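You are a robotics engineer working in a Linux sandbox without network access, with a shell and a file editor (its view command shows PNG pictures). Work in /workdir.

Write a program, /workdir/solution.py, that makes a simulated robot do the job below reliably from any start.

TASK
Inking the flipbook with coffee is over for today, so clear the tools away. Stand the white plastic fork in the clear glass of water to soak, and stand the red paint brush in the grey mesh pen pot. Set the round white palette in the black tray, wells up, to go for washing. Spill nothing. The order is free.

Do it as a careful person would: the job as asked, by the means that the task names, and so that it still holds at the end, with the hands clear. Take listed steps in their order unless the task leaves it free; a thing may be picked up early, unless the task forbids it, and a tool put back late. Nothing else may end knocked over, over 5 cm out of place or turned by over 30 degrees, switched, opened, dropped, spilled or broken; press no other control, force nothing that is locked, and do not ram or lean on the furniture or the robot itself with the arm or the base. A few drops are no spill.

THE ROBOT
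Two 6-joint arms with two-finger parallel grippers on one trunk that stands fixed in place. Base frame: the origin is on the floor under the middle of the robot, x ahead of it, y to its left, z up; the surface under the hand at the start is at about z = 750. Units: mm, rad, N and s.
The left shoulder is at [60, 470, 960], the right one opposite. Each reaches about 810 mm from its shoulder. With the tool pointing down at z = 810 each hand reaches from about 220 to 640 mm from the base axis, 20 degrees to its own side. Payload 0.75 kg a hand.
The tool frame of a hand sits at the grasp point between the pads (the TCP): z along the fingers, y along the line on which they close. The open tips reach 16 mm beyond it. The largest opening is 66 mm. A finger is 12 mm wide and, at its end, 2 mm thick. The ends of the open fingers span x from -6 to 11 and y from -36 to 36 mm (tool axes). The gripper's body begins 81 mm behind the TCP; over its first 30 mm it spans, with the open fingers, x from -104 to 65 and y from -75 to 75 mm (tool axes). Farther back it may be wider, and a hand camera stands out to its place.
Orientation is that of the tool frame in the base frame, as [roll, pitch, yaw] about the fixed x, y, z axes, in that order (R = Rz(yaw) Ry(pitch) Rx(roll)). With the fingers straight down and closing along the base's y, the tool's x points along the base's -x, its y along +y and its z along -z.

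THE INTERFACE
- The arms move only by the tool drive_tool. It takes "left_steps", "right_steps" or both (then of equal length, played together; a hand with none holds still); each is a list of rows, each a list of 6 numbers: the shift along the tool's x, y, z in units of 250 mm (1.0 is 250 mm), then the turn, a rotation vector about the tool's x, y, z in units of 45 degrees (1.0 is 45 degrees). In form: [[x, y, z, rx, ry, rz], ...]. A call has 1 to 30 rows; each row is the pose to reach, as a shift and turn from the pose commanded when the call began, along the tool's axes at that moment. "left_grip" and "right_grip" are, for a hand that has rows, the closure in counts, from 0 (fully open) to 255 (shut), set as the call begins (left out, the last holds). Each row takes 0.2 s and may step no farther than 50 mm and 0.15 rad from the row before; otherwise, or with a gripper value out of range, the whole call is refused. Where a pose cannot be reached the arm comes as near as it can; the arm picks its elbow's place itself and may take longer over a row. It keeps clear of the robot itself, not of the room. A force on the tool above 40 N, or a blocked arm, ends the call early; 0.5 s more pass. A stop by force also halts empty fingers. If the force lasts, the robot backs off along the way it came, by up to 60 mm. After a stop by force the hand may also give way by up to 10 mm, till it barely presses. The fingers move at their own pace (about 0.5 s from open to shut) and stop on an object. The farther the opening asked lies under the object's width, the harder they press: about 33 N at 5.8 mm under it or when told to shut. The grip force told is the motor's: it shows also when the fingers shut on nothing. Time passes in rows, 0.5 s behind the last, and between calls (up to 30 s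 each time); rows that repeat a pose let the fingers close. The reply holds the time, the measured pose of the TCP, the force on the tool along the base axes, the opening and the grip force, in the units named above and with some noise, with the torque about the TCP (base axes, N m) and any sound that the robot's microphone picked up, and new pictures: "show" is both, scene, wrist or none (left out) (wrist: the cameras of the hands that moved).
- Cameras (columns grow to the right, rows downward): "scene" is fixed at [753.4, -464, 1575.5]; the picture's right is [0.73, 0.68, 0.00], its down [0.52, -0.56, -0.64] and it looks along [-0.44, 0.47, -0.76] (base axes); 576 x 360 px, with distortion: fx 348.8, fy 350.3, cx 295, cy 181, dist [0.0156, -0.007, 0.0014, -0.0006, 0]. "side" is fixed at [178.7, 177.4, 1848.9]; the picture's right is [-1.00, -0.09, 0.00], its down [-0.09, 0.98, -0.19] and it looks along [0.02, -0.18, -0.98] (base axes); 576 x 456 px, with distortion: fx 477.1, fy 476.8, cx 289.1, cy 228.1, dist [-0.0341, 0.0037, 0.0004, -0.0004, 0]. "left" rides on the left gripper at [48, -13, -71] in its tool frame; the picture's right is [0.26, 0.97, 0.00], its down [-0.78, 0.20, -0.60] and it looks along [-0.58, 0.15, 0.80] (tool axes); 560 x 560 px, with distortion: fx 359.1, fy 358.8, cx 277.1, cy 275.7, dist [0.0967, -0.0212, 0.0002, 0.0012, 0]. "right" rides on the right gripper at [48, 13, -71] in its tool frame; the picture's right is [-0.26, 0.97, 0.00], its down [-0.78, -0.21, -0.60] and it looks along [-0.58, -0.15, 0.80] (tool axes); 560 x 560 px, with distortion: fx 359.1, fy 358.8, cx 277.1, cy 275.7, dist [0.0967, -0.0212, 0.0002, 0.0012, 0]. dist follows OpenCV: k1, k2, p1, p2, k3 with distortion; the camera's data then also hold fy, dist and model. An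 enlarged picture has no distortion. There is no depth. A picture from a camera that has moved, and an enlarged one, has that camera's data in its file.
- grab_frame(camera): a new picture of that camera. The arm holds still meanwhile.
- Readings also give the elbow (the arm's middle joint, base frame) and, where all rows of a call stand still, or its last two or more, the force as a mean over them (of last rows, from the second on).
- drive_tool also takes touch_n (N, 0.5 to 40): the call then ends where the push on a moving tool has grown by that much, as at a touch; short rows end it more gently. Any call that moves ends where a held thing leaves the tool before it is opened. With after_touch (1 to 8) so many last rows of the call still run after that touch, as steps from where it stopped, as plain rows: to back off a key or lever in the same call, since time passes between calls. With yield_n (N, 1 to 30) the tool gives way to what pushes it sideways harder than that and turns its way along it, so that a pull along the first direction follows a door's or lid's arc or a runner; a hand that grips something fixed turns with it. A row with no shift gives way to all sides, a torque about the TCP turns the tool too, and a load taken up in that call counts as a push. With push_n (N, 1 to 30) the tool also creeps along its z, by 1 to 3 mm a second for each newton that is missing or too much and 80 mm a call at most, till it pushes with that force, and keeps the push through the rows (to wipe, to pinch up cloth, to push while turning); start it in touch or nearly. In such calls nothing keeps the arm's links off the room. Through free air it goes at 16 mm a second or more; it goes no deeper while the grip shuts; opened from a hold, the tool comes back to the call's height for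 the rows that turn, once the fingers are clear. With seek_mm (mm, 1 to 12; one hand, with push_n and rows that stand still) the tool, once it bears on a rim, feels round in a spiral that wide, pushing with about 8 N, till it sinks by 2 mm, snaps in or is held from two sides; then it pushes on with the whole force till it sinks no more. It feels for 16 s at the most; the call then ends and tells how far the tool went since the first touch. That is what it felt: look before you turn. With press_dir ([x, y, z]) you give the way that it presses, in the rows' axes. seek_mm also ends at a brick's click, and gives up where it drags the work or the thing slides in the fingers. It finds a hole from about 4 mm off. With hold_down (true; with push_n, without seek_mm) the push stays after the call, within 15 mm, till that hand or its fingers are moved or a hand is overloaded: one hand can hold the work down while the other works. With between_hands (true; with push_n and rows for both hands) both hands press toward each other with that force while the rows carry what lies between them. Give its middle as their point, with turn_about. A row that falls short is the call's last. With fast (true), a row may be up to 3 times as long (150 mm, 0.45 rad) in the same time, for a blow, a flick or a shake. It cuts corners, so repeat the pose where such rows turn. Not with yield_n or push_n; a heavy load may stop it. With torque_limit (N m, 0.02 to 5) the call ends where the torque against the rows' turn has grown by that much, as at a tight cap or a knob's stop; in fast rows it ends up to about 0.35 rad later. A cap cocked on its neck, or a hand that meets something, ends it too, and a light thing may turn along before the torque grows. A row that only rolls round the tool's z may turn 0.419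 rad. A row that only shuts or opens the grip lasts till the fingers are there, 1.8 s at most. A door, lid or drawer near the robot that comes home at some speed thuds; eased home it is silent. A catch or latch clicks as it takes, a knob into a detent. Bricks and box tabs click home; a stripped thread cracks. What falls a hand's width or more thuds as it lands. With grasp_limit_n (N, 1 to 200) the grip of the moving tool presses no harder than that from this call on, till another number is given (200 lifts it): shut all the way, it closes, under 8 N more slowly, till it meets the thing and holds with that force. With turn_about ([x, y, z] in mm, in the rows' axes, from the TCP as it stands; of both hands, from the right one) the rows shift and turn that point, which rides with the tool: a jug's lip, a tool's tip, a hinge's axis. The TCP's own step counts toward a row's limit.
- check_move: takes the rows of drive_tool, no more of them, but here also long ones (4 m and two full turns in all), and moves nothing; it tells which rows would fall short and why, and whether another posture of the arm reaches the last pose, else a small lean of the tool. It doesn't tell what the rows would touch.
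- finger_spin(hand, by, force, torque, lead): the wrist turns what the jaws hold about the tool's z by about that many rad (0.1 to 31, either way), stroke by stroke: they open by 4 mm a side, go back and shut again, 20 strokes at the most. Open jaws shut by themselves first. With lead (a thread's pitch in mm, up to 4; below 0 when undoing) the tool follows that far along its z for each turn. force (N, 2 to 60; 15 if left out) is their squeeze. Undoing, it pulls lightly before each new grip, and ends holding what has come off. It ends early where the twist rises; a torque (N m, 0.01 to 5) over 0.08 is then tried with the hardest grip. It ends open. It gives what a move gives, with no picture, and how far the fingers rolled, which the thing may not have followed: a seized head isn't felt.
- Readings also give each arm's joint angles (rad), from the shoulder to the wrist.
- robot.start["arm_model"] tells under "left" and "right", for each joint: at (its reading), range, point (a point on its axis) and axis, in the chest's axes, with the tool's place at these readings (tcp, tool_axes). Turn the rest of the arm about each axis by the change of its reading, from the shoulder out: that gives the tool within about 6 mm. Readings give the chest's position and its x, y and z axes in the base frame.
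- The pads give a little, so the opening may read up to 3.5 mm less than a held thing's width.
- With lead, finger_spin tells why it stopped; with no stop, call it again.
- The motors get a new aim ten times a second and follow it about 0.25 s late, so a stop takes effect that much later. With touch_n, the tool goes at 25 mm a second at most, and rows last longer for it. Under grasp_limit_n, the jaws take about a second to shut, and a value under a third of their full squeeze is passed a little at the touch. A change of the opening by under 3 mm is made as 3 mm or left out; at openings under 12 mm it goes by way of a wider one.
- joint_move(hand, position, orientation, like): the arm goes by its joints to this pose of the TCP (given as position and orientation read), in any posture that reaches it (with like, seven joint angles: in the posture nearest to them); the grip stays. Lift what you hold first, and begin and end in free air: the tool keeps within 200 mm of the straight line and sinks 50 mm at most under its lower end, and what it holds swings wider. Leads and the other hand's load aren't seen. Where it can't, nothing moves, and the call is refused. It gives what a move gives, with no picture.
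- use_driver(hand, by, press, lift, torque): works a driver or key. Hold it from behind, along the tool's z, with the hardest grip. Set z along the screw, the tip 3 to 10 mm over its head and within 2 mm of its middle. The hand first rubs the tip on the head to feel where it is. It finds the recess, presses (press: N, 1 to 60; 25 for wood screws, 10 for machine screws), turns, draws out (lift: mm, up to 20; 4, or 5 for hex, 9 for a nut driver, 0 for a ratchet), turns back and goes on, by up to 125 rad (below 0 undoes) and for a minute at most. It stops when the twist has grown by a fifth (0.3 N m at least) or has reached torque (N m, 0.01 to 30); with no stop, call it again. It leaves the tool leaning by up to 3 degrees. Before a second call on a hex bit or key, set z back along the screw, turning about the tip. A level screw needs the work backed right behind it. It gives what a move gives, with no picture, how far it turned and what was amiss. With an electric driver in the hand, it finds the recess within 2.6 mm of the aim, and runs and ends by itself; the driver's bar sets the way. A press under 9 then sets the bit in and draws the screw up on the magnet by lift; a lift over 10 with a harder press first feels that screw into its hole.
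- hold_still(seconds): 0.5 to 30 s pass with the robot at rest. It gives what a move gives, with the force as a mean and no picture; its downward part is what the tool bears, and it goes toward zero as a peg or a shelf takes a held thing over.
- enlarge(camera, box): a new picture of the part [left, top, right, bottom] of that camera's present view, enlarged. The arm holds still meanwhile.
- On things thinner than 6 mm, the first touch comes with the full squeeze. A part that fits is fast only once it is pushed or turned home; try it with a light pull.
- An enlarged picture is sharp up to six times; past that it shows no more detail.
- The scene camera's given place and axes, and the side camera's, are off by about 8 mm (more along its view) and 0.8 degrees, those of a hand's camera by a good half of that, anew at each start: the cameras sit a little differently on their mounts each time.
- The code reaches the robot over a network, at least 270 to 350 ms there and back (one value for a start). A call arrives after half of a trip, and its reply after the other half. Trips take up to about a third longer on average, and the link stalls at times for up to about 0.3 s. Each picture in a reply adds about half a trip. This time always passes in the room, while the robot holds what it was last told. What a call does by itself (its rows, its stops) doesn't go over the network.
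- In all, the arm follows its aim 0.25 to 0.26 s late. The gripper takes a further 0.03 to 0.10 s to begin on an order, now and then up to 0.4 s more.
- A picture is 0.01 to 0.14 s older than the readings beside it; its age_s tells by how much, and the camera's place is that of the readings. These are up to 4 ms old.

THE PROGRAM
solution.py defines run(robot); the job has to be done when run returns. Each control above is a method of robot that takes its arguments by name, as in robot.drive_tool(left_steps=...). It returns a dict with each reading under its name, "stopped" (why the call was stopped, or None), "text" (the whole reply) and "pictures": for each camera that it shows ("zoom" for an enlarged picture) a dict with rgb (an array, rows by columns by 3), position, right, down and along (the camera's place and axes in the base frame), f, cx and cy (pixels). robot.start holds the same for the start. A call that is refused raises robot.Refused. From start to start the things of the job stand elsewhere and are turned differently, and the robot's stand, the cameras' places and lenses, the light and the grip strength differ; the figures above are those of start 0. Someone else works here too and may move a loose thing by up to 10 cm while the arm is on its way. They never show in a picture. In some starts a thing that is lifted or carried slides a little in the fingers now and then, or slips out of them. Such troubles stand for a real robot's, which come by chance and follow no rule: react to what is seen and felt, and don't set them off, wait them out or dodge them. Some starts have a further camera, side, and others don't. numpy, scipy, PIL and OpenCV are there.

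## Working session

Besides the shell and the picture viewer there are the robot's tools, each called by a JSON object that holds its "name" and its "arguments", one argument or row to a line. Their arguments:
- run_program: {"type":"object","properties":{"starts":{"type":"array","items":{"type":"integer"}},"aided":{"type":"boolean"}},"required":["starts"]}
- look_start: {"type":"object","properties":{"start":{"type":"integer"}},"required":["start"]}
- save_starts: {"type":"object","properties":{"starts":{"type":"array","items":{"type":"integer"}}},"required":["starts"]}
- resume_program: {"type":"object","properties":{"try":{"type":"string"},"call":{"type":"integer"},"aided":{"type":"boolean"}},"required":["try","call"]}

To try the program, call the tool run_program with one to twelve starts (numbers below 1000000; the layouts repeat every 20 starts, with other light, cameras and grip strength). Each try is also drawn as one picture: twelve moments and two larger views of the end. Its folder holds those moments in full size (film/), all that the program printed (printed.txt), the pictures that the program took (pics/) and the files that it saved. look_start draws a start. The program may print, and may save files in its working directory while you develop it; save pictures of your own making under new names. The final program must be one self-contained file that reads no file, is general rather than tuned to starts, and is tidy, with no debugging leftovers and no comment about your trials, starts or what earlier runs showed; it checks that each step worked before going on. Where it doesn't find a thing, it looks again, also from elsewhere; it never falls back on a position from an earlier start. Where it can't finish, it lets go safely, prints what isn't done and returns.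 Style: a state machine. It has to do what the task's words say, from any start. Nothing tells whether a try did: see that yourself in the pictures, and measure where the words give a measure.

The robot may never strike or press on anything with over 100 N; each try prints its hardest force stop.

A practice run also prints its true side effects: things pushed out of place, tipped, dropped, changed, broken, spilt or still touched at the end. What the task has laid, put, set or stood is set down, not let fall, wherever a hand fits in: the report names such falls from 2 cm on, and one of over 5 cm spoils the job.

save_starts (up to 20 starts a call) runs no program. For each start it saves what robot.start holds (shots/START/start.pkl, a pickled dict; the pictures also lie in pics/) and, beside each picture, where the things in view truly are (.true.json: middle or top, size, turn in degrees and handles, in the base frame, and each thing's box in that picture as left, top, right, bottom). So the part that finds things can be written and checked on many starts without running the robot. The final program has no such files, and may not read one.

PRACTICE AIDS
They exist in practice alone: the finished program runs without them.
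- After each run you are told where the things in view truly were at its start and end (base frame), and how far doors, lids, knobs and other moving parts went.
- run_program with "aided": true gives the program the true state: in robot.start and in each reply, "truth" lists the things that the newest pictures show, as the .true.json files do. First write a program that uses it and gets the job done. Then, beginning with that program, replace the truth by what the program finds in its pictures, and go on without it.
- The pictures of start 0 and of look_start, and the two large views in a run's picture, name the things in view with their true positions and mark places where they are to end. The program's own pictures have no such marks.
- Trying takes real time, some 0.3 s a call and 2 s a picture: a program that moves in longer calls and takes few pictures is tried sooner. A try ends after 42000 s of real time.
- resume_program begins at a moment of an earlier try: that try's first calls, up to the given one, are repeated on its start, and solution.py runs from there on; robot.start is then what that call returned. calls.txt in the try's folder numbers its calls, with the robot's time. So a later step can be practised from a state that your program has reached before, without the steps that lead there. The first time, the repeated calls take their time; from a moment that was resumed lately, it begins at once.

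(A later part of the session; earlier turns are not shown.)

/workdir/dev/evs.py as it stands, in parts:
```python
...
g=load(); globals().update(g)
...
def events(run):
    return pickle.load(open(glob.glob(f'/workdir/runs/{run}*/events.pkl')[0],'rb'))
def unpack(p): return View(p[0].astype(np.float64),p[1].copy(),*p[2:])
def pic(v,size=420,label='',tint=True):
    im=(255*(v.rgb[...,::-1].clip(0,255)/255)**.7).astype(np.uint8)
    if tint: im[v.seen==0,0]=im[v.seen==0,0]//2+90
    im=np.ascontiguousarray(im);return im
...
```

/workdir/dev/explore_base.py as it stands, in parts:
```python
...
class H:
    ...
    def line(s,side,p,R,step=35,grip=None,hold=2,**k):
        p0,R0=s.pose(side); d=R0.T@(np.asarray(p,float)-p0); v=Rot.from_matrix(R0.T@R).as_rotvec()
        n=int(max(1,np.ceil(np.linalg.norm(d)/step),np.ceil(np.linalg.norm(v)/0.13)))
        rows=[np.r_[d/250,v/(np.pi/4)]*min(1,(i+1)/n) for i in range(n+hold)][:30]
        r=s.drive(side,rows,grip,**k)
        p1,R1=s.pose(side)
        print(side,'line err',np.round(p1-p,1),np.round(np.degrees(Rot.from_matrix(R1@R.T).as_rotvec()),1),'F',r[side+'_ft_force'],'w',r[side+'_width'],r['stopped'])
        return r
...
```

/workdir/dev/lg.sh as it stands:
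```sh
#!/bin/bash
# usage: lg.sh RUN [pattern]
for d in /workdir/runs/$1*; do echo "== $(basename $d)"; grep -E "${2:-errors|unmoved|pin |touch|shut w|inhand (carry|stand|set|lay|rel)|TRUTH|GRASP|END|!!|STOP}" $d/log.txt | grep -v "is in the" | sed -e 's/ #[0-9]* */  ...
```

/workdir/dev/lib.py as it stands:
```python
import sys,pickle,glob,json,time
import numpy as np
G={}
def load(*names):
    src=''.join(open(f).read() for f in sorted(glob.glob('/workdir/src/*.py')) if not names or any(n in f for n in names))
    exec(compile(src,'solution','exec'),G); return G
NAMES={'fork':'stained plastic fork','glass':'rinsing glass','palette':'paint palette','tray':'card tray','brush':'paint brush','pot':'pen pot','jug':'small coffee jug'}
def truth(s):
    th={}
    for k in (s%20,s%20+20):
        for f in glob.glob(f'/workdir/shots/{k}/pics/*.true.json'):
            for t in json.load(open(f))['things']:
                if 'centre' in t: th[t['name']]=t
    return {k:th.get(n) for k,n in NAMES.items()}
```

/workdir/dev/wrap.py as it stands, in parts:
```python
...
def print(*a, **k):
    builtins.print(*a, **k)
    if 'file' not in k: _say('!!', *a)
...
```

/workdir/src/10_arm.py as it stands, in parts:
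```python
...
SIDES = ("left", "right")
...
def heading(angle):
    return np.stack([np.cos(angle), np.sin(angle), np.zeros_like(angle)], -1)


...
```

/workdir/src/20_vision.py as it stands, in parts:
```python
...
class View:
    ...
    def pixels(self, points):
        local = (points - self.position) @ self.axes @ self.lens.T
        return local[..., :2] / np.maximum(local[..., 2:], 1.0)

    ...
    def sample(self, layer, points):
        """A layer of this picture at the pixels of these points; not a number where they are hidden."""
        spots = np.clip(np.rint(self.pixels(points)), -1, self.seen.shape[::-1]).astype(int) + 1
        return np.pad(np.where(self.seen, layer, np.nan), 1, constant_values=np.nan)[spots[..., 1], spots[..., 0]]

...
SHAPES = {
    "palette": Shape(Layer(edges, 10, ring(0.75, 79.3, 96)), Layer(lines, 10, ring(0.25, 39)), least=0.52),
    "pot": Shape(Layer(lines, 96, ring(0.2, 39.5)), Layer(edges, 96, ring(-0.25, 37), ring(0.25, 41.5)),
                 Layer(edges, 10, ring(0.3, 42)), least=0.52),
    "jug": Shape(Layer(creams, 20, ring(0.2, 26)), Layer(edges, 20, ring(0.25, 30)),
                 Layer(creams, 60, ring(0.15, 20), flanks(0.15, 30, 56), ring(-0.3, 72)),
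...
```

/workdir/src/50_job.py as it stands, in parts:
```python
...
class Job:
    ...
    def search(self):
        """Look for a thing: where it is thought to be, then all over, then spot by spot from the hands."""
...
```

{"name": "run_program", "arguments": {
  "starts": [0,4,7,9],
  "aided": true
}}

```text
start 0: the program ran to its end; ended at 761 s after 274 calls; force stops 0; side effects: none; picture: runs/019_start0/film.png
truly, at the start (base frame, mm): stained plastic fork middle [429.0, -185.0, 756.0], turned -94.0 degrees; rinsing glass middle [343.0, 46.0, 796.0], turned -55.0 degrees; paint palette middle [579.0, -25.0, 757.0], turned 91.0 degrees; card tray top [370.0, 260.0, 754.0], turned -90.0 degrees; paint brush middle [481.0, -248.0, 754.0], turned -81.0 degrees; pen pot middle [231.0, -105.0, 799.0], turned -78.0 degrees; card tray middle [370.0, 260.0, 782.0], turned -90.0 degrees; finished card middle [606.0, 237.0, 750.0], its own corners [[557.0, 313.0, 750.0], [558.0, 161.0, 750.0], [655.0, 161.0, 750.0], [653.0, 314.0, 750.0]], 100% lying open; small coffee jug middle [560.0, -210.0, 790.0], turned -65.0 degrees; paper napkin middle [470.0, -350.0, 750.0], its own corners [[393.0, -300.0, 750.0], [420.0, -427.0, 750.0], [547.0, -400.0, 751.0], [520.0, -273.0, 751.0]], 100% lying open
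truly, at the end (base frame, mm): stained plastic fork middle [361.0, 51.0, 820.0], turned 19.0 degrees; rinsing glass middle [343.0, 46.0, 796.0], turned -55.0 degrees; paint palette middle [345.0, 262.0, 761.0], turned 14.0 degrees; card tray top [370.0, 260.0, 754.0], turned -90.0 degrees; paint brush middle [220.0, -102.0, 830.0], turned -17.0 degrees; pen pot middle [238.0, -107.0, 799.0], turned -78.0 degrees; pencil middle [350.0, 612.0, 754.0], turned -90.0 degrees; card tray middle [370.0, 260.0, 783.0], turned -90.0 degrees; paper napkin middle [470.0, -350.0, 750.0], its own corners [[393.0, -300.0, 750.0], [420.0, -427.0, 750.0], [547.0, -400.0, 751.0], [520.0, -273.0, 751.0]], 100% lying open; half-inked card middle [520.0, 500.0, 759.0], its own corners [[472.0, 576.0, 759.0], [472.0, 424.0, 759.0], [568.0, 424.0, 759.0], [568.0, 576.0, 759.0]], 100% lying open; light pad middle [525.0, 520.0, 754.0], turned -90.0 degrees; wrapped pack of cards middle [560.0, -490.0, 762.0], turned -10.0 degrees; eraser middle [470.0, 690.0, 755.0], turned -20.0 degrees
truly, parts that move: light pad power key slides from 0 (shut) to 2 (open) mm: -0 at the start, -0 to -0 on the way, -0 at the end; desk fan vanes turns from 0 (shut) to 180 (open) degrees: 0 at the start, 0 to 0 on the way, 0 at the end; desk fan speed dial turns from 0 (shut) to 120 (open) degrees: 0 at the start, 0 to 0 on the way, 0 at the end; key lamp switch turns from -8 (shut) to 8 (open) degrees: 8 at the start, 8 to 8 on the way, 8 at the end; dial turns from 0 (shut) to 355 (open) degrees: 0 at the start, 0 to 0 on the way, 0 at the end
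In 'carry_palette': the left arm stopped: stopped in row 8 (left hand): the held thing left the tool; the commanded pose is now the measured one.
The fork is in the glass.
The brush is in the pot.
The palette is in the tray.

start 4: the program ran to its end; ended at 757 s after 308 calls; force stops 0; side effects: none; picture: runs/019_start4/film.png
truly, at the start (base frame, mm): stained plastic fork middle [430.0, -126.0, 756.0], turned -90.0 degrees; rinsing glass middle [327.0, -38.0, 796.0], turned 36.0 degrees; paint palette middle [553.0, -57.0, 757.0], turned -77.0 degrees; card tray top [370.0, 210.0, 754.0], turned -90.0 degrees; paint brush middle [470.0, -263.0, 753.0], turned -90.0 degrees; pen pot middle [261.0, -216.0, 799.0], turned 118.0 degrees; card tray middle [370.0, 210.0, 782.0], turned -90.0 degrees; small coffee jug middle [560.0, -260.0, 790.0], turned -65.0 degrees; paper napkin middle [470.0, -400.0, 750.0], its own corners [[393.0, -350.0, 750.0], [420.0, -477.0, 750.0], [547.0, -450.0, 751.0], [520.0, -323.0, 751.0]], 100% lying open; finished card middle [606.0, 187.0, 750.0], its own corners [[557.0, 263.0, 750.0], [558.0, 111.0, 750.0], [655.0, 111.0, 750.0], [653.0, 264.0, 750.0]], 100% lying open
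truly, at the end (base frame, mm): stained plastic fork middle [342.0, -38.0, 822.0], turned -2.0 degrees; rinsing glass middle [327.0, -38.0, 796.0], turned 36.0 degrees; paint palette middle [321.0, 210.0, 761.0], turned -174.0 degrees; card tray top [370.0, 210.0, 754.0], turned -90.0 degrees; paint brush middle [254.0, -216.0, 830.0], turned -21.0 degrees; pen pot middle [273.0, -220.0, 799.0], turned 119.0 degrees; pencil middle [350.0, 562.0, 754.0], turned -90.0 degrees; paper napkin middle [470.0, -400.0, 750.0], its own corners [[393.0, -350.0, 750.0], [420.0, -477.0, 750.0], [547.0, -450.0, 751.0], [520.0, -323.0, 751.0]], 100% lying open; half-inked card middle [520.0, 450.0, 759.0], its own corners [[472.0, 526.0, 759.0], [472.0, 374.0, 759.0], [568.0, 374.0, 759.0], [568.0, 526.0, 759.0]], 100% lying open; light pad middle [525.0, 470.0, 754.0], turned -90.0 degrees; eraser middle [470.0, 640.0, 755.0], turned -20.0 degrees; card tray middle [370.0, 210.0, 783.0], turned -90.0 degrees; wrapped pack of cards middle [560.0, -540.0, 762.0], turned -10.0 degrees
truly, parts that move: light pad power key slides from 0 (shut) to 2 (open) mm: -0 at the start, -0 to -0 on the way, -0 at the end; desk fan vanes turns from 0 (shut) to 180 (open) degrees: 0 at the start, 0 to 0 on the way, 0 at the end; key lamp switch turns from -8 (shut) to 8 (open) degrees: 8 at the start, 8 to 8 on the way, 8 at the end; dial turns from 0 (shut) to 355 (open) degrees: 0 at the start, 0 to 0 on the way, 0 at the end; desk fan speed dial turns from 0 (shut) to 120 (open) degrees: 0 at the start, 0 to 0 on the way, 0 at the end
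In 'carry_stick': the right arm stopped: stopped in row 9 (right hand): the held thing left the tool; the commanded pose is now the measured one.
In 'grasp': the right arm stopped: stopped in row 6 (right hand): the held thing left the tool; the commanded pose is now the measured one.
The fork is in the glass.
The brush is in the pot.
The palette is in the tray.

start 7: the program ran to its end; ended at 772 s after 303 calls; force stops 0; side effects: none; picture: runs/019_start7/film.png
truly, at the start (base frame, mm): stained plastic fork middle [395.0, -7.0, 756.0], turned -95.0 degrees; rinsing glass middle [293.0, -52.0, 796.0], turned -131.0 degrees; paint palette middle [566.0, -34.0, 757.0], turned -164.0 degrees; card tray top [370.0, 260.0, 754.0], turned -90.0 degrees; paint brush middle [422.0, -270.0, 754.0], turned -83.0 degrees; pen pot middle [264.0, -168.0, 799.0], turned 80.0 degrees; card tray middle [370.0, 260.0, 782.0], turned -90.0 degrees; finished card middle [606.0, 237.0, 750.0], its own corners [[557.0, 313.0, 750.0], [558.0, 161.0, 750.0], [655.0, 162.0, 750.0], [653.0, 314.0, 750.0]], 100% lying open; small coffee jug middle [560.0, -210.0, 790.0], turned -65.0 degrees; paper napkin middle [470.0, -350.0, 750.0], its own corners [[393.0, -300.0, 750.0], [420.0, -427.0, 750.0], [547.0, -400.0, 751.0], [520.0, -273.0, 751.0]], 100% lying open
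truly, at the end (base frame, mm): stained plastic fork middle [311.0, -55.0, 820.0], turned -13.0 degrees; rinsing glass middle [293.0, -52.0, 796.0], turned -131.0 degrees; paint palette middle [418.0, 245.0, 761.0], turned 174.0 degrees; card tray top [370.0, 260.0, 754.0], turned -90.0 degrees; paint brush middle [256.0, -166.0, 830.0], turned -11.0 degrees; pen pot middle [275.0, -170.0, 799.0], turned 80.0 degrees; pencil middle [350.0, 612.0, 754.0], turned -90.0 degrees; card tray middle [370.0, 260.0, 783.0], turned -90.0 degrees; paper napkin middle [470.0, -350.0, 750.0], its own corners [[393.0, -300.0, 750.0], [420.0, -427.0, 750.0], [547.0, -400.0, 751.0], [520.0, -273.0, 751.0]], 100% lying open; half-inked card middle [520.0, 500.0, 759.0], its own corners [[472.0, 576.0, 759.0], [472.0, 424.0, 759.0], [568.0, 424.0, 759.0], [568.0, 576.0, 759.0]], 100% lying open; light pad middle [525.0, 520.0, 754.0], turned -90.0 degrees; wrapped pack of cards middle [560.0, -490.0, 762.0], turned -10.0 degrees; eraser middle [470.0, 690.0, 755.0], turned -20.0 degrees
truly, parts that move: light pad power key slides from 0 (shut) to 2 (open) mm: -0 at the start, -0 to -0 on the way, -0 at the end; desk fan vanes turns from 0 (shut) to 180 (open) degrees: 0 at the start, 0 to 0 on the way, 0 at the end; desk fan speed dial turns from 0 (shut) to 120 (open) degrees: 0 at the start, 0 to 0 on the way, 0 at the end; dial turns from 0 (shut) to 355 (open) degrees: 0 at the start, 0 to 0 on the way, 0 at the end
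In 'carry_palette': the left arm stopped: stopped in row 5 (left hand): the held thing left the tool; the commanded pose is now the measured one.
In 'grasp': the fork is not held well.
The fork is in the glass.
The brush is in the pot.
The palette is in the tray.

start 9: the program ran to its end; ended at 561 s after 212 calls; force stops 0; side effects: none; picture: runs/019_start9/film.png
truly, at the start (base frame, mm): stained plastic fork middle [425.0, 33.0, 756.0], turned 93.0 degrees; rinsing glass middle [333.0, 10.0, 796.0], turned -71.0 degrees; paint palette middle [549.0, 15.0, 757.0], turned 89.0 degrees; card tray top [370.0, 260.0, 754.0], turned -90.0 degrees; paint brush middle [440.0, -276.0, 754.0], turned -127.0 degrees; pen pot middle [250.0, -194.0, 799.0], turned -61.0 degrees; small coffee jug middle [560.0, -210.0, 790.0], turned -65.0 degrees; paper napkin middle [470.0, -350.0, 750.0], its own corners [[393.0, -300.0, 750.0], [420.0, -427.0, 750.0], [547.0, -400.0, 751.0], [520.0, -273.0, 751.0]], 100% lying open; card tray middle [370.0, 260.0, 782.0], turned -90.0 degrees; wrapped pack of cards middle [560.0, -490.0, 762.0], turned -10.0 degrees
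truly, at the end (base frame, mm): stained plastic fork middle [351.0, 10.0, 820.0], turned -2.0 degrees; rinsing glass middle [333.0, 10.0, 796.0], turned -71.0 degrees; paint palette middle [346.0, 261.0, 761.0], turned -115.0 degrees; card tray top [370.0, 260.0, 754.0], turned -90.0 degrees; paint brush middle [245.0, -190.0, 830.0], turned -37.0 degrees; pen pot middle [260.0, -202.0, 799.0], turned -61.0 degrees; pencil middle [350.0, 612.0, 754.0], turned -90.0 degrees; card tray middle [370.0, 260.0, 783.0], turned -90.0 degrees; half-inked card middle [520.0, 500.0, 759.0], its own corners [[472.0, 576.0, 759.0], [472.0, 424.0, 759.0], [568.0, 424.0, 759.0], [568.0, 576.0, 759.0]], 100% lying open; paper napkin middle [470.0, -350.0, 750.0], its own corners [[393.0, -300.0, 750.0], [420.0, -427.0, 750.0], [547.0, -400.0, 751.0], [520.0, -273.0, 751.0]], 100% lying open; light pad middle [525.0, 520.0, 754.0], turned -90.0 degrees; wrapped pack of cards middle [560.0, -490.0, 762.0], turned -10.0 degrees
truly, parts that move: light pad power key slides from 0 (shut) to 2 (open) mm: -0 at the start, -0 to -0 on the way, -0 at the end; desk fan vanes turns from 0 (shut) to 180 (open) degrees: 0 at the start, 0 to 0 on the way, 0 at the end; dial turns from 0 (shut) to 355 (open) degrees: 0 at the start, 0 to 0 on the way, 0 at the end; desk fan speed dial turns from 0 (shut) to 120 (open) degrees: 0 at the start, 0 to 0 on the way, 0 at the end
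The fork is in the glass.
The brush is in the pot.
The palette is in the tray.
```

```bash
cd /workdir && cp solution.py dev/sol_019.py
dev/lg.sh 019 "" 150
```

```text
== 019_start0
 188.8 errors [[0.1, -0.1, 0.2], [4.9, -2.0, -3.4]] max 1.8 misfit 0.7 [93, 95, 120, 78, 110, 115, 109, 120] [1.5 7.2]
 286.9 pin True [-0.9 0. ] for(3,3/1)
 290.9 pin True [0. 0.] for(3,3/1)
 290.9 GRASP fork right cost 1.2 pitch 12 twist 0  L130.0
 297.4 touch dz 2.5 xy [0.8 0.5] F [-13.4 -9.1 15. ]
 300.5 shut w 11.8
 303.5 inhand carry_stick fork [-3.5 -3.7 0.9] tilt 1 model 0 yaw -93.0 
 319.1 unmoved glass True gla(1,4) [('scene', ([0., 0.]))]
 319.1 inhand stand fork [-0.2 -5.8 1.2] tilt 65 model 65 yaw 18.0 
 324.5 unmoved glass True gla(1,4) []
 330.5 touch dz 5.0 xy [1.8 0.9] F [-3.4 -9.3 8.5]
 331.8 inhand release fork [ 0.5 -4. 0.9] tilt 67 model 65 yaw 18.0 
 406.1 pin True [0.8 0.1] bru(5,13/1)
 411.5 pin True [-1. -0.2] bru(4,13/1)
 411.5 GRASP brush right cost 3.3 pitch 20 twist 0  L122.0
 419.4 touch dz 2.0 xy [-0.1 0.2] F [-8.9 -4.2 15.3]
 422.6 shut w 5.3
 425.7 inhand carry_stick brush [ -3.4 -14.4 -1.8] tilt 0 model 0 yaw -82.0 
 438.1 unmoved pot True pot(-1,5) [('scene', ([1., 0.])), ('side', ([0., 0.]))]
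 438.1 inhand stand brush [ 3.3 -2.4 -9.2] tilt 66 model 65 yaw -20.0 
 443.4 unmoved pot True pot(-1,5) []
 450.2 touch dz 2.8 xy [-0.8 1. ] F [-4.2 -3.8 8.7]
 451.5 inhand release brush [ 4.3 -3.2 -7.7] tilt 61 model 65 yaw -20.0 
 488.7 pin True [2. 3.] pal(3,11)
 495.3 pin True [0. 1.] pal(3,12)
 495.3 GRASP palette right cost 5.1 pitch 37 twist 70 relay True L
 503.1 touch dz 5.5 xy [1.2 1.6] F [-13.3 -10.7 5.3]
 506.2 shut w 40.1
 509.0 inhand lay_aside palette [-2.4 -9.6 -0.5] tilt 0 yaw 93.0 
 515.4 inhand set_down palette [-1.7 -7.7 -0.8] tilt 1 yaw 113.0 
 521.9 touch dz 2.5 xy [1.2 0. ] F [-12.6 -9.5 8.6]
 576.3 pin True [ 2. -3.] pal(3,4)
 580.4 pin True [-1. 0.] pal(2,4)
 580.4 GRASP palette left cost 1.8 pitch 30 twist 310  L
 588.1 touch dz 1.7 xy [ 1.2 -1.1] F [-18.2 17.2 7.6]
 591.3 shut w 41.2
 594.1 inhand carry_palette palette [-2.9 -4. 0.3] tilt 1 yaw 114.0 
 597.7 STOP stopped in row 8 (left hand): the held thing left the tool None [534.9, 10.2, 918.9] [ 6.3 -5.4 0.9] w 0.0
 597.7 !! In 'carry_palette': the left arm stopped: stopped in row 8 (left hand): the held thing left the tool.
 659.0 pin True [ 3. -3.] pal(4,4)
 663.0 pin True [-2. 1.] pal(2,5)
 663.0 GRASP palette left cost 1.9 pitch 30 twist 330  L
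 670.6 touch dz 1.2 xy [ 1.3 -2.1] F [-4.3 4.5 9.2]
 673.8 shut w 40.5
 676.8 inhand carry_palette palette [-2.1 -5.2 2.1] tilt 1 yaw 94.0 
 694.1 unmoved tray True tra(-1,6) [('scene', ([0., 0.])), ('side', ([0., 1.]))]
 694.1 inhand set_down palette [ 0.9 -4.7 0.3] tilt 1 yaw 13.0 
 709.5 touch dz 0.2 xy [1.9 0.6] F [-10. 7.7 12.1]
 760.9 END pics 81 cpu 78
== 019_start4
 155.0 errors [[1.4, 0.4, -1.3], [-2.8, 0.8, -2.8]] max 0.9 misfit 0.8 [87, 108, 120, 120, 120, 119, 101, 102] [-2.4 -5.7]
 280.6 pin True [0. 0.] for(-3,-4/0)
 284.6 pin True [-1. 0.] for(-4,-4/0)
 284.6 GRASP fork right cost 2.2 pitch 12 twist 0  L122.0
 292.1 touch dz 0.6 xy [ 1.9 -0.2] F [-11.5 -11.5 16.4]
 295.2 shut w 11.3
 298.2 inhand carry_stick fork [3.7 5.1 1.4] tilt 0 model 0 yaw -89.0 
 301.9 STOP stopped in row 9 (right hand): the held thing left the tool None [429.1, -165.0, 919.5] [3.3 1.7 1.6] w 0.0
 301.9 !! In 'carry_stick': the right arm stopped: stopped in row 9 (right hand): the held thing left the tool.
 301.9 inhand release fork [ -12.2 -3.6 -146.5] tilt 175 model 0 yaw -105.0 
 364.7 pin True [0. 0.] for(-3,-2/0)
 370.6 pin True [-0.9 0.2] for(-4,-2/0)
 370.6 GRASP fork right cost 1.0 pitch 12 twist 0  L122.0
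 380.0 touch dz 0.6 xy [0.3 0.3] F [ 0.1 -2.8 22.1]
 383.1 shut w 11.0
 386.2 inhand carry_stick fork [4.4 2.9 0.9] tilt 172 model 0 yaw -106.0 
 398.4 unmoved glass True gla(-6,-3) [('scene', ([-1., 0.])), ('side', ([0., 0.]))]
 398.4 inhand stand fork [-0.4 5.3 0.6] tilt 120 model 65 yaw -1.0 
 403.7 unmoved glass True gla(-6,-3) [('side', ([-1., 1.]))]
 411.6 touch dz 0.2 xy [1.7 2. ] F [-0.8 -2.8 7. ]
 412.9 inhand release fork [-0.1 3. 2. ] tilt 121 model 65 yaw -1.0 
 454.6 pin True [0. 0.] bru(-4,3/0)
 458.6 pin True [0. 0.] bru(-4,3/0)
 458.6 GRASP brush right cost 2.4 pitch 28 twist 0  L122.0
 467.4 touch dz 0.1 xy [0.9 0.5] F [-5.2 -3.6 13.1]
 470.5 shut w 5.5
 473.6 inhand carry_stick brush [ 3.8 -3.2 -0.1] tilt 1 model 0 yaw -90.0 
 490.1 unmoved pot True pot(-3,-6) [('scene', ([-1., 1.])), ('side', ([0., 0.]))]
 490.1 inhand stand brush [ 7.3 2.9 -8.6] tilt 65 model 65 yaw -21.0 
 495.4 unmoved pot True pot(-3,-6) [('scene', ([-1., 0.]))]
 500.8 TRUTH pot [261.0, -216.0, 799.0] @500 -> [270.0, -219.0, 799.0] yaw 118.0 tilt 0
 504.8 touch dz None xy [0.9 1.1] F [ 5.8 2.8 12.3]
 506.0 inhand release brush [12.4 0.3 -4.4] tilt 54 model 65 yaw -20.0 
 535.6 pin True [-1. 1.] pal(-3,-5)
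 539.5 pin True [ 0. -1.] pal(-3,-6)
 539.5 GRASP palette right cost 4.3 pitch -20 twist 180 relay True L
 548.2 touch dz 2.5 xy [1.5 1.8] F [-15.8 -12.8 7.5]
 551.3 shut w 41.2
 554.2 STOP stopped in row 6 (right hand): the held thing left the tool None [543.4, -116.8, 792.1] [-7.7 -6.2 -0.3] w 0.0
 554.2 !! In 'grasp': the right arm stopped: stopped in row 6 (right hand): the held thing left the tool.
 587.5 pin True [3. 0.] pal(1,-6)
 593.8 pin True [-1. -2.] pal(0,-8)
 593.8 GRASP palette right cost 4.3 pitch 22 twist 350 relay True L
 601.2 touch dz 1.4 xy [0.1 1. ] F [-17.2 -15.3 9.3]
 604.2 shut w 41.6
 607.0 inhand lay_aside palette [1.6 4.9 2.1] tilt 0 yaw -77.0 
 615.7 inhand set_down palette [2.3 3.3 1.3] tilt 1 yaw -46.0 
 623.0 touch dz -0.3 xy [1.3 1.2] F [-0.5 0.4 6.8]
 664.5 pin True [0. 0.] pal(-2,-5)
 668.5 pin True [-1. 0.] pal(-3,-5)
 668.5 GRASP palette left cost 1.5 pitch -20 twist 80  L
 674.7 touch dz 3.0 xy [ 2. -1.7] F [ 3.9 -2.4 9.9]
 677.8 shut w 41.9
 680.4 inhand carry_palette palette [0.6 5.1 0. ] tilt 1 yaw -47.0 
 697.9 unmoved tray True tra(-1,-5) [('scene', ([-3., 0.])), ('side', ([ 0., -1.]))]
 697.9 inhand set_down palette [ 1. 4.5 -7.6] tilt 4 yaw -176.0 
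 712.8 touch dz 4.4 xy [ 0.8 -0. ] F [ 5.3 -5.1 22. ]
 756.9 END pics 101 cpu 102
== 019_start7
 168.7 errors [[1.6, 0.5, 4.1], [0.6, 0.3, 1.2]] max 1.2 misfit 0.6 [89, 110, 106, 120, 120, 120, 120, 120] [-2.2 -1.3]
 267.3 pin True [0.1 0. ] bru(-3,7/-0)
 273.8 pin True [-0.4 -0. ] bru(-3,7/-0)
 273.8 GRASP brush right cost 1.7 pitch 20 twist 0  L122.0
 284.0 touch dz 0.4 xy [ 0.8 -0.4] F [-0.7 1.1 14.4]
 287.1 shut w 5.5
 290.1 inhand carry_stick brush [ 3.9 -8. -0.8] tilt 0 model 0 yaw -84.0 
 303.8 unmoved pot True pot(-3,-3) [('scene', ([0., 1.]))]
 303.8 inhand stand brush [ 6.9 -0.3 -8.5] tilt 65 model 65 yaw -9.0 
 309.1 unmoved pot True pot(-3,-3) [('scene', ([0., 1.]))]
 314.5 TRUTH pot [265.0, -168.0, 799.0] @313 -> [272.0, -168.0, 799.0] yaw 81.0 tilt 0
 318.2 touch dz None xy [0.7 1.2] F [2.9 2. 9.9]
 319.5 inhand release brush [12.6 -0.4 -5.7] tilt 54 model 65 yaw -10.0 
 349.3 pin True [-1. -1.] pal(-3,-2)
 353.2 pin True [0. 0.] pal(-3,-2)
 353.2 GRASP palette right cost 4.7 pitch -28 twist 250 relay True L
 359.5 touch dz 2.6 xy [1.3 0.5] F [-10.3 -11.6 7.5]
 362.7 shut w 41.6
 365.5 inhand lay_aside palette [2. 3.1 1.4] tilt 0 yaw -165.0 
 368.7 inhand set_down palette [2.3 2.8 0.9] tilt 0 yaw -165.0 
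 378.7 touch dz 0.1 xy [0.6 2.3] F [-5.2 -4.7 8.9]
 428.2 pin True [ 0. -2.] pal(-2,-2)
 434.7 pin True [-1. 0.] pal(-3,-2)
 434.7 GRASP palette left cost 2.2 pitch 37 twist 290  L
 444.7 touch dz 1.3 xy [ 1.5 -0.1] F [-16.6 16.3 9.2]
 447.8 shut w 40.8
 450.6 inhand carry_palette palette [ 1.3 -0.1 0.1] tilt 1 yaw -165.0 
 453.4 STOP stopped in row 5 (left hand): the held thing left the tool None [491.9, -35.6, 851.2] [ 3. -2.6 0.5] w 0.0
 453.4 !! In 'carry_palette': the left arm stopped: stopped in row 5 (left hand): the held thing left the tool.
 518.1 pin True [ 0. -1.] pal(-2,-1)
 524.4 pin True [ 0. -1.] pal(-2,-2)
 524.4 GRASP palette left cost 2.1 pitch 37 twist 290  L
 534.5 touch dz 1.3 xy [ 1.5 -0.5] F [-16.2 14.7 9.8]
 537.7 shut w 41.1
 540.5 inhand carry_palette palette [ 2. 0.9 -0.3] tilt 2 yaw -165.0 
 555.5 unmoved tray True tra(-2,-1) [('side', ([0., 1.]))]
 555.5 inhand set_down palette [-0.4 2.2 -7.3] tilt 5 yaw 176.0 
 569.5 touch dz 2.3 xy [-0.2 -1.5] F [-11.7 6.2 19.6]
 616.5 pin True [ 0.6 -0.1] for(-1,-2/0)
 620.5 pin True [-0.5 0. ] for(-2,-2/0)
 620.5 GRASP fork right cost 3.6 pitch 36 twist 15  L122.0
 629.3 touch dz -0.9 xy [1.2 0.9] F [-12.9 -12.6 13.2]
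 632.4 TRUTH fork [395.0, -7.0, 756.0] @631 -> [400.0, 4.0, 756.0] yaw -48.0 tilt 0
 632.4 shut w 0.0
 632.4 !! In 'grasp': the fork is not held well.
 666.0 pin True [0. 0.] for(-1,-2/0)
 673.1 pin True [0.1 0.1] for(-1,-2/-1)
 673.1 GRASP fork right cost 1.7 pitch 20 twist 0  L122.0
 684.2 touch dz -0.6 xy [ 1.5 -0.1] F [-1.8 -5.2 11.2]
 687.3 shut w 11.2
 690.3 inhand carry_stick fork [2.2 2.2 3.4] tilt 1 model 0 yaw -49.0 
 706.0 unmoved glass True gla(-4,-1) [('scene', ([1., 1.])), ('side', ([0., 0.]))]
 706.0 inhand stand fork [1.1 1. 1.1] tilt 65 model 65 yaw -11.0 
 711.8 unmoved glass True gla(-4,-1) [('scene', ([0., 0.]))]
 720.2 touch dz 0.8 xy [2.5 0.8] F [ -3. -13.8 6.6]
 721.4 inhand release fork [-1.1 2.6 2. ] tilt 63 model 65 yaw -11.0 
 771.7 END pics 82 cpu 84
== 019_start9
 158.2 errors [[-2.9, 2.5, 3.1], [-0.9, -1.3, -0.5]] max 2.3 misfit 0.8 [89, 100, 96, 120, 89, 109, 118, 76] [2. 3.8]
 297.4 pin True [ 2. -1.] pal(4,4)
 301.1 pin True [ 0. -1.] pal(4,3)
 301.1 GRASP palette left cost 2.0 pitch 30 twist 310  L
 308.3 touch dz 1.5 xy [ 1.6 -2.2] F [-1.9 1.6 8.7]
 311.4 shut w 40.5
 314.1 inhand carry_palette palette [-0.5 -7.9 -3.9] tilt 4 yaw 86.0 
 330.0 unmoved tray True tra(-1,1) [('side', ([-1., 1.]))]
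 330.0 inhand set_down palette [ 3. 1.6 -3. ] tilt 3 yaw -115.0 
 343.3 touch dz 0.6 xy [ 0.4 -0.8] F [-11.6 9.3 14.9]
 380.6 pin True [0. 0.] for(2,2/0)
 385.4 pin True [-0.9 -0. ] for(1,2/0)
 385.4 GRASP fork left cost 1.7 pitch 12 twist 0  L122.0
 394.9 touch dz 0.3 xy [ 0.4 -0.1] F [-12.6 13.7 11.1]
 397.9 shut w 11.0
 400.8 inhand carry_stick fork [-0.3 -1.3 2.4] tilt 1 model 0 yaw 93.0 
 412.4 unmoved glass True gla(0,1) [('scene', ([0., 0.])), ('side', ([0., 0.]))]
 412.4 inhand stand fork [-2.2 -1.6 2.1] tilt 65 model 65 yaw 1.0 
 417.6 unmoved glass True gla(0,1) [('side', ([0., 0.]))]
 425.1 touch dz 0.5 xy [ 2. -1.3] F [ 1.4 -3.8 8.4]
 426.3 inhand release fork [-3.9 -1.4 2.7] tilt 63 model 65 yaw 0.0 
 467.1 pin True [ 0.3 -0.2] bru(8,10/0)
 472.2 pin True [ 0.5 -0.4] bru(9,9/-0)
 472.2 GRASP brush right cost 2.9 pitch -4 twist 0  L122.0
 479.4 touch dz 1.6 xy [ 1.6 -0.5] F [-8.8 -7.1 17.7]
 482.4 shut w 5.5
 485.3 inhand carry_stick brush [ -7.8 -10.7 -0.8] tilt 0 model 0 yaw -127.0 
 503.5 unmoved pot True pot(2,2) [('scene', ([1., 2.]))]
 503.5 inhand stand brush [ 2.4 -5.2 -12.5] tilt 66 model 65 yaw -38.0 
 508.6 unmoved pot True pot(2,2) [('scene', ([1., 3.]))]
 512.5 TRUTH pot [250.0, -194.0, 799.0] @511 -> [259.0, -201.0, 799.0] yaw -61.0 tilt 0
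 517.2 touch dz -1.9 xy [0.2 1.5] F [-12. -6.6 17.9]
 518.4 inhand release brush [ 8.1 -9.4 -7.7] tilt 54 model 65 yaw -38.0 
 561.1 END pics 72 cpu 72
```

```bash
cd /workdir && cat > dev/b1.py <<'EOF'
from evs import *
ims=[];L=[]
for run in ('019_start0','019_start4','019_start7','019_start9'):
    best=None
    for e in events(run):
        if e['kind']!='update': continue
        T=e['truth']['brush'];c=np.array(T['centre'])
        if c[2]>760: continue
        for cam,p in e['views'].items():
            if cam not in SIDES: continue
            v=unpack(p);d=np.linalg.norm(v.position-c)
            y=np.radians(T['yaw']);P=c+np.linspace(-100,100,20)[:,None]*heading(y)
            if np.isfinite(v.sample(v.rgb[...,0],P)).all() and (best is None or d<best[0]): best=(d,v,c,y,e)
    d,v,c,y,e=best;S=SHAPES['brush'].search(v,c[:2]-20,c[:2]+20,1)[0]
    s,t=np.meshgrid(np.arange(-110,110,1/6),np.arange(-14,14,1/6))
    P=np.array([S.x,S.y,753.])+s[...,None]*heading(S.yaw)+t[...,None]*heading(S.yaw+np.pi/2);u=v.pixels(P).astype(np.float32)
    im=cv2.remap(pic(v,tint=False),u[...,0],u[...,1],cv2.INTER_CUBIC)
    for k in range(-100,101,10): cv2.line(im,((k+110)*6,0),((k+110)*6,20 if k%50 else 40),(0,255,0),1)
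    ims.append(im);print(run,round(d),'along err',((np.array([S.x,S.y,0])-c)@heading(S.yaw)).round(1))
cv2.imwrite('dev/g.png',np.vstack(ims))
EOF
python dev/b1.py
```

```text
019_start0 290 along err -11.1
019_start4 311 along err 0.0
019_start7 242 along err -7.3Traceback (most recent call last):
  File "/workdir/dev/b1.py", line 14, in <module>
    d,v,c,y,e=best;S=SHAPES['brush'].search(v,c[:2]-20,c[:2]+20,1)[0]
    ^^^^^^^^^
TypeError: cannot unpack non-iterable NoneType object
```

View /workdir/dev/g.png

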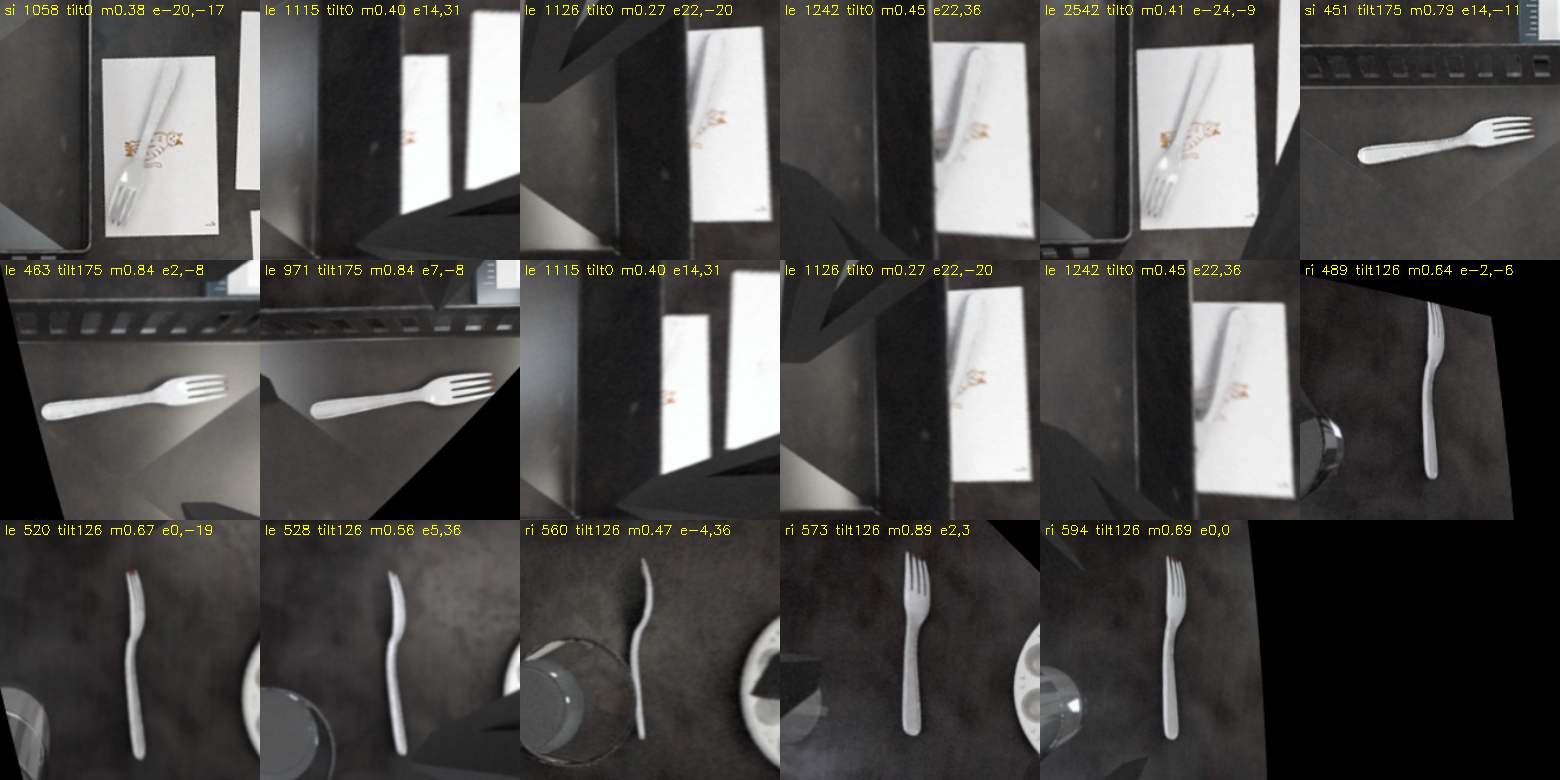

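```bash
cd /workdir && sed -i 's/np.linspace(-100,100,20)/np.linspace(-75,75,20)/; s/^    d,v,c,y,e=best;/    if best is None: continue\n    d,v,c,y,e=best;/' dev/b1.py && python dev/b1.py
```

```text
019_start0 243 along err -12.1
019_start4 250 along err -3.1
019_start7 242 along err -7.3
019_start9 241 along err -12.8
```

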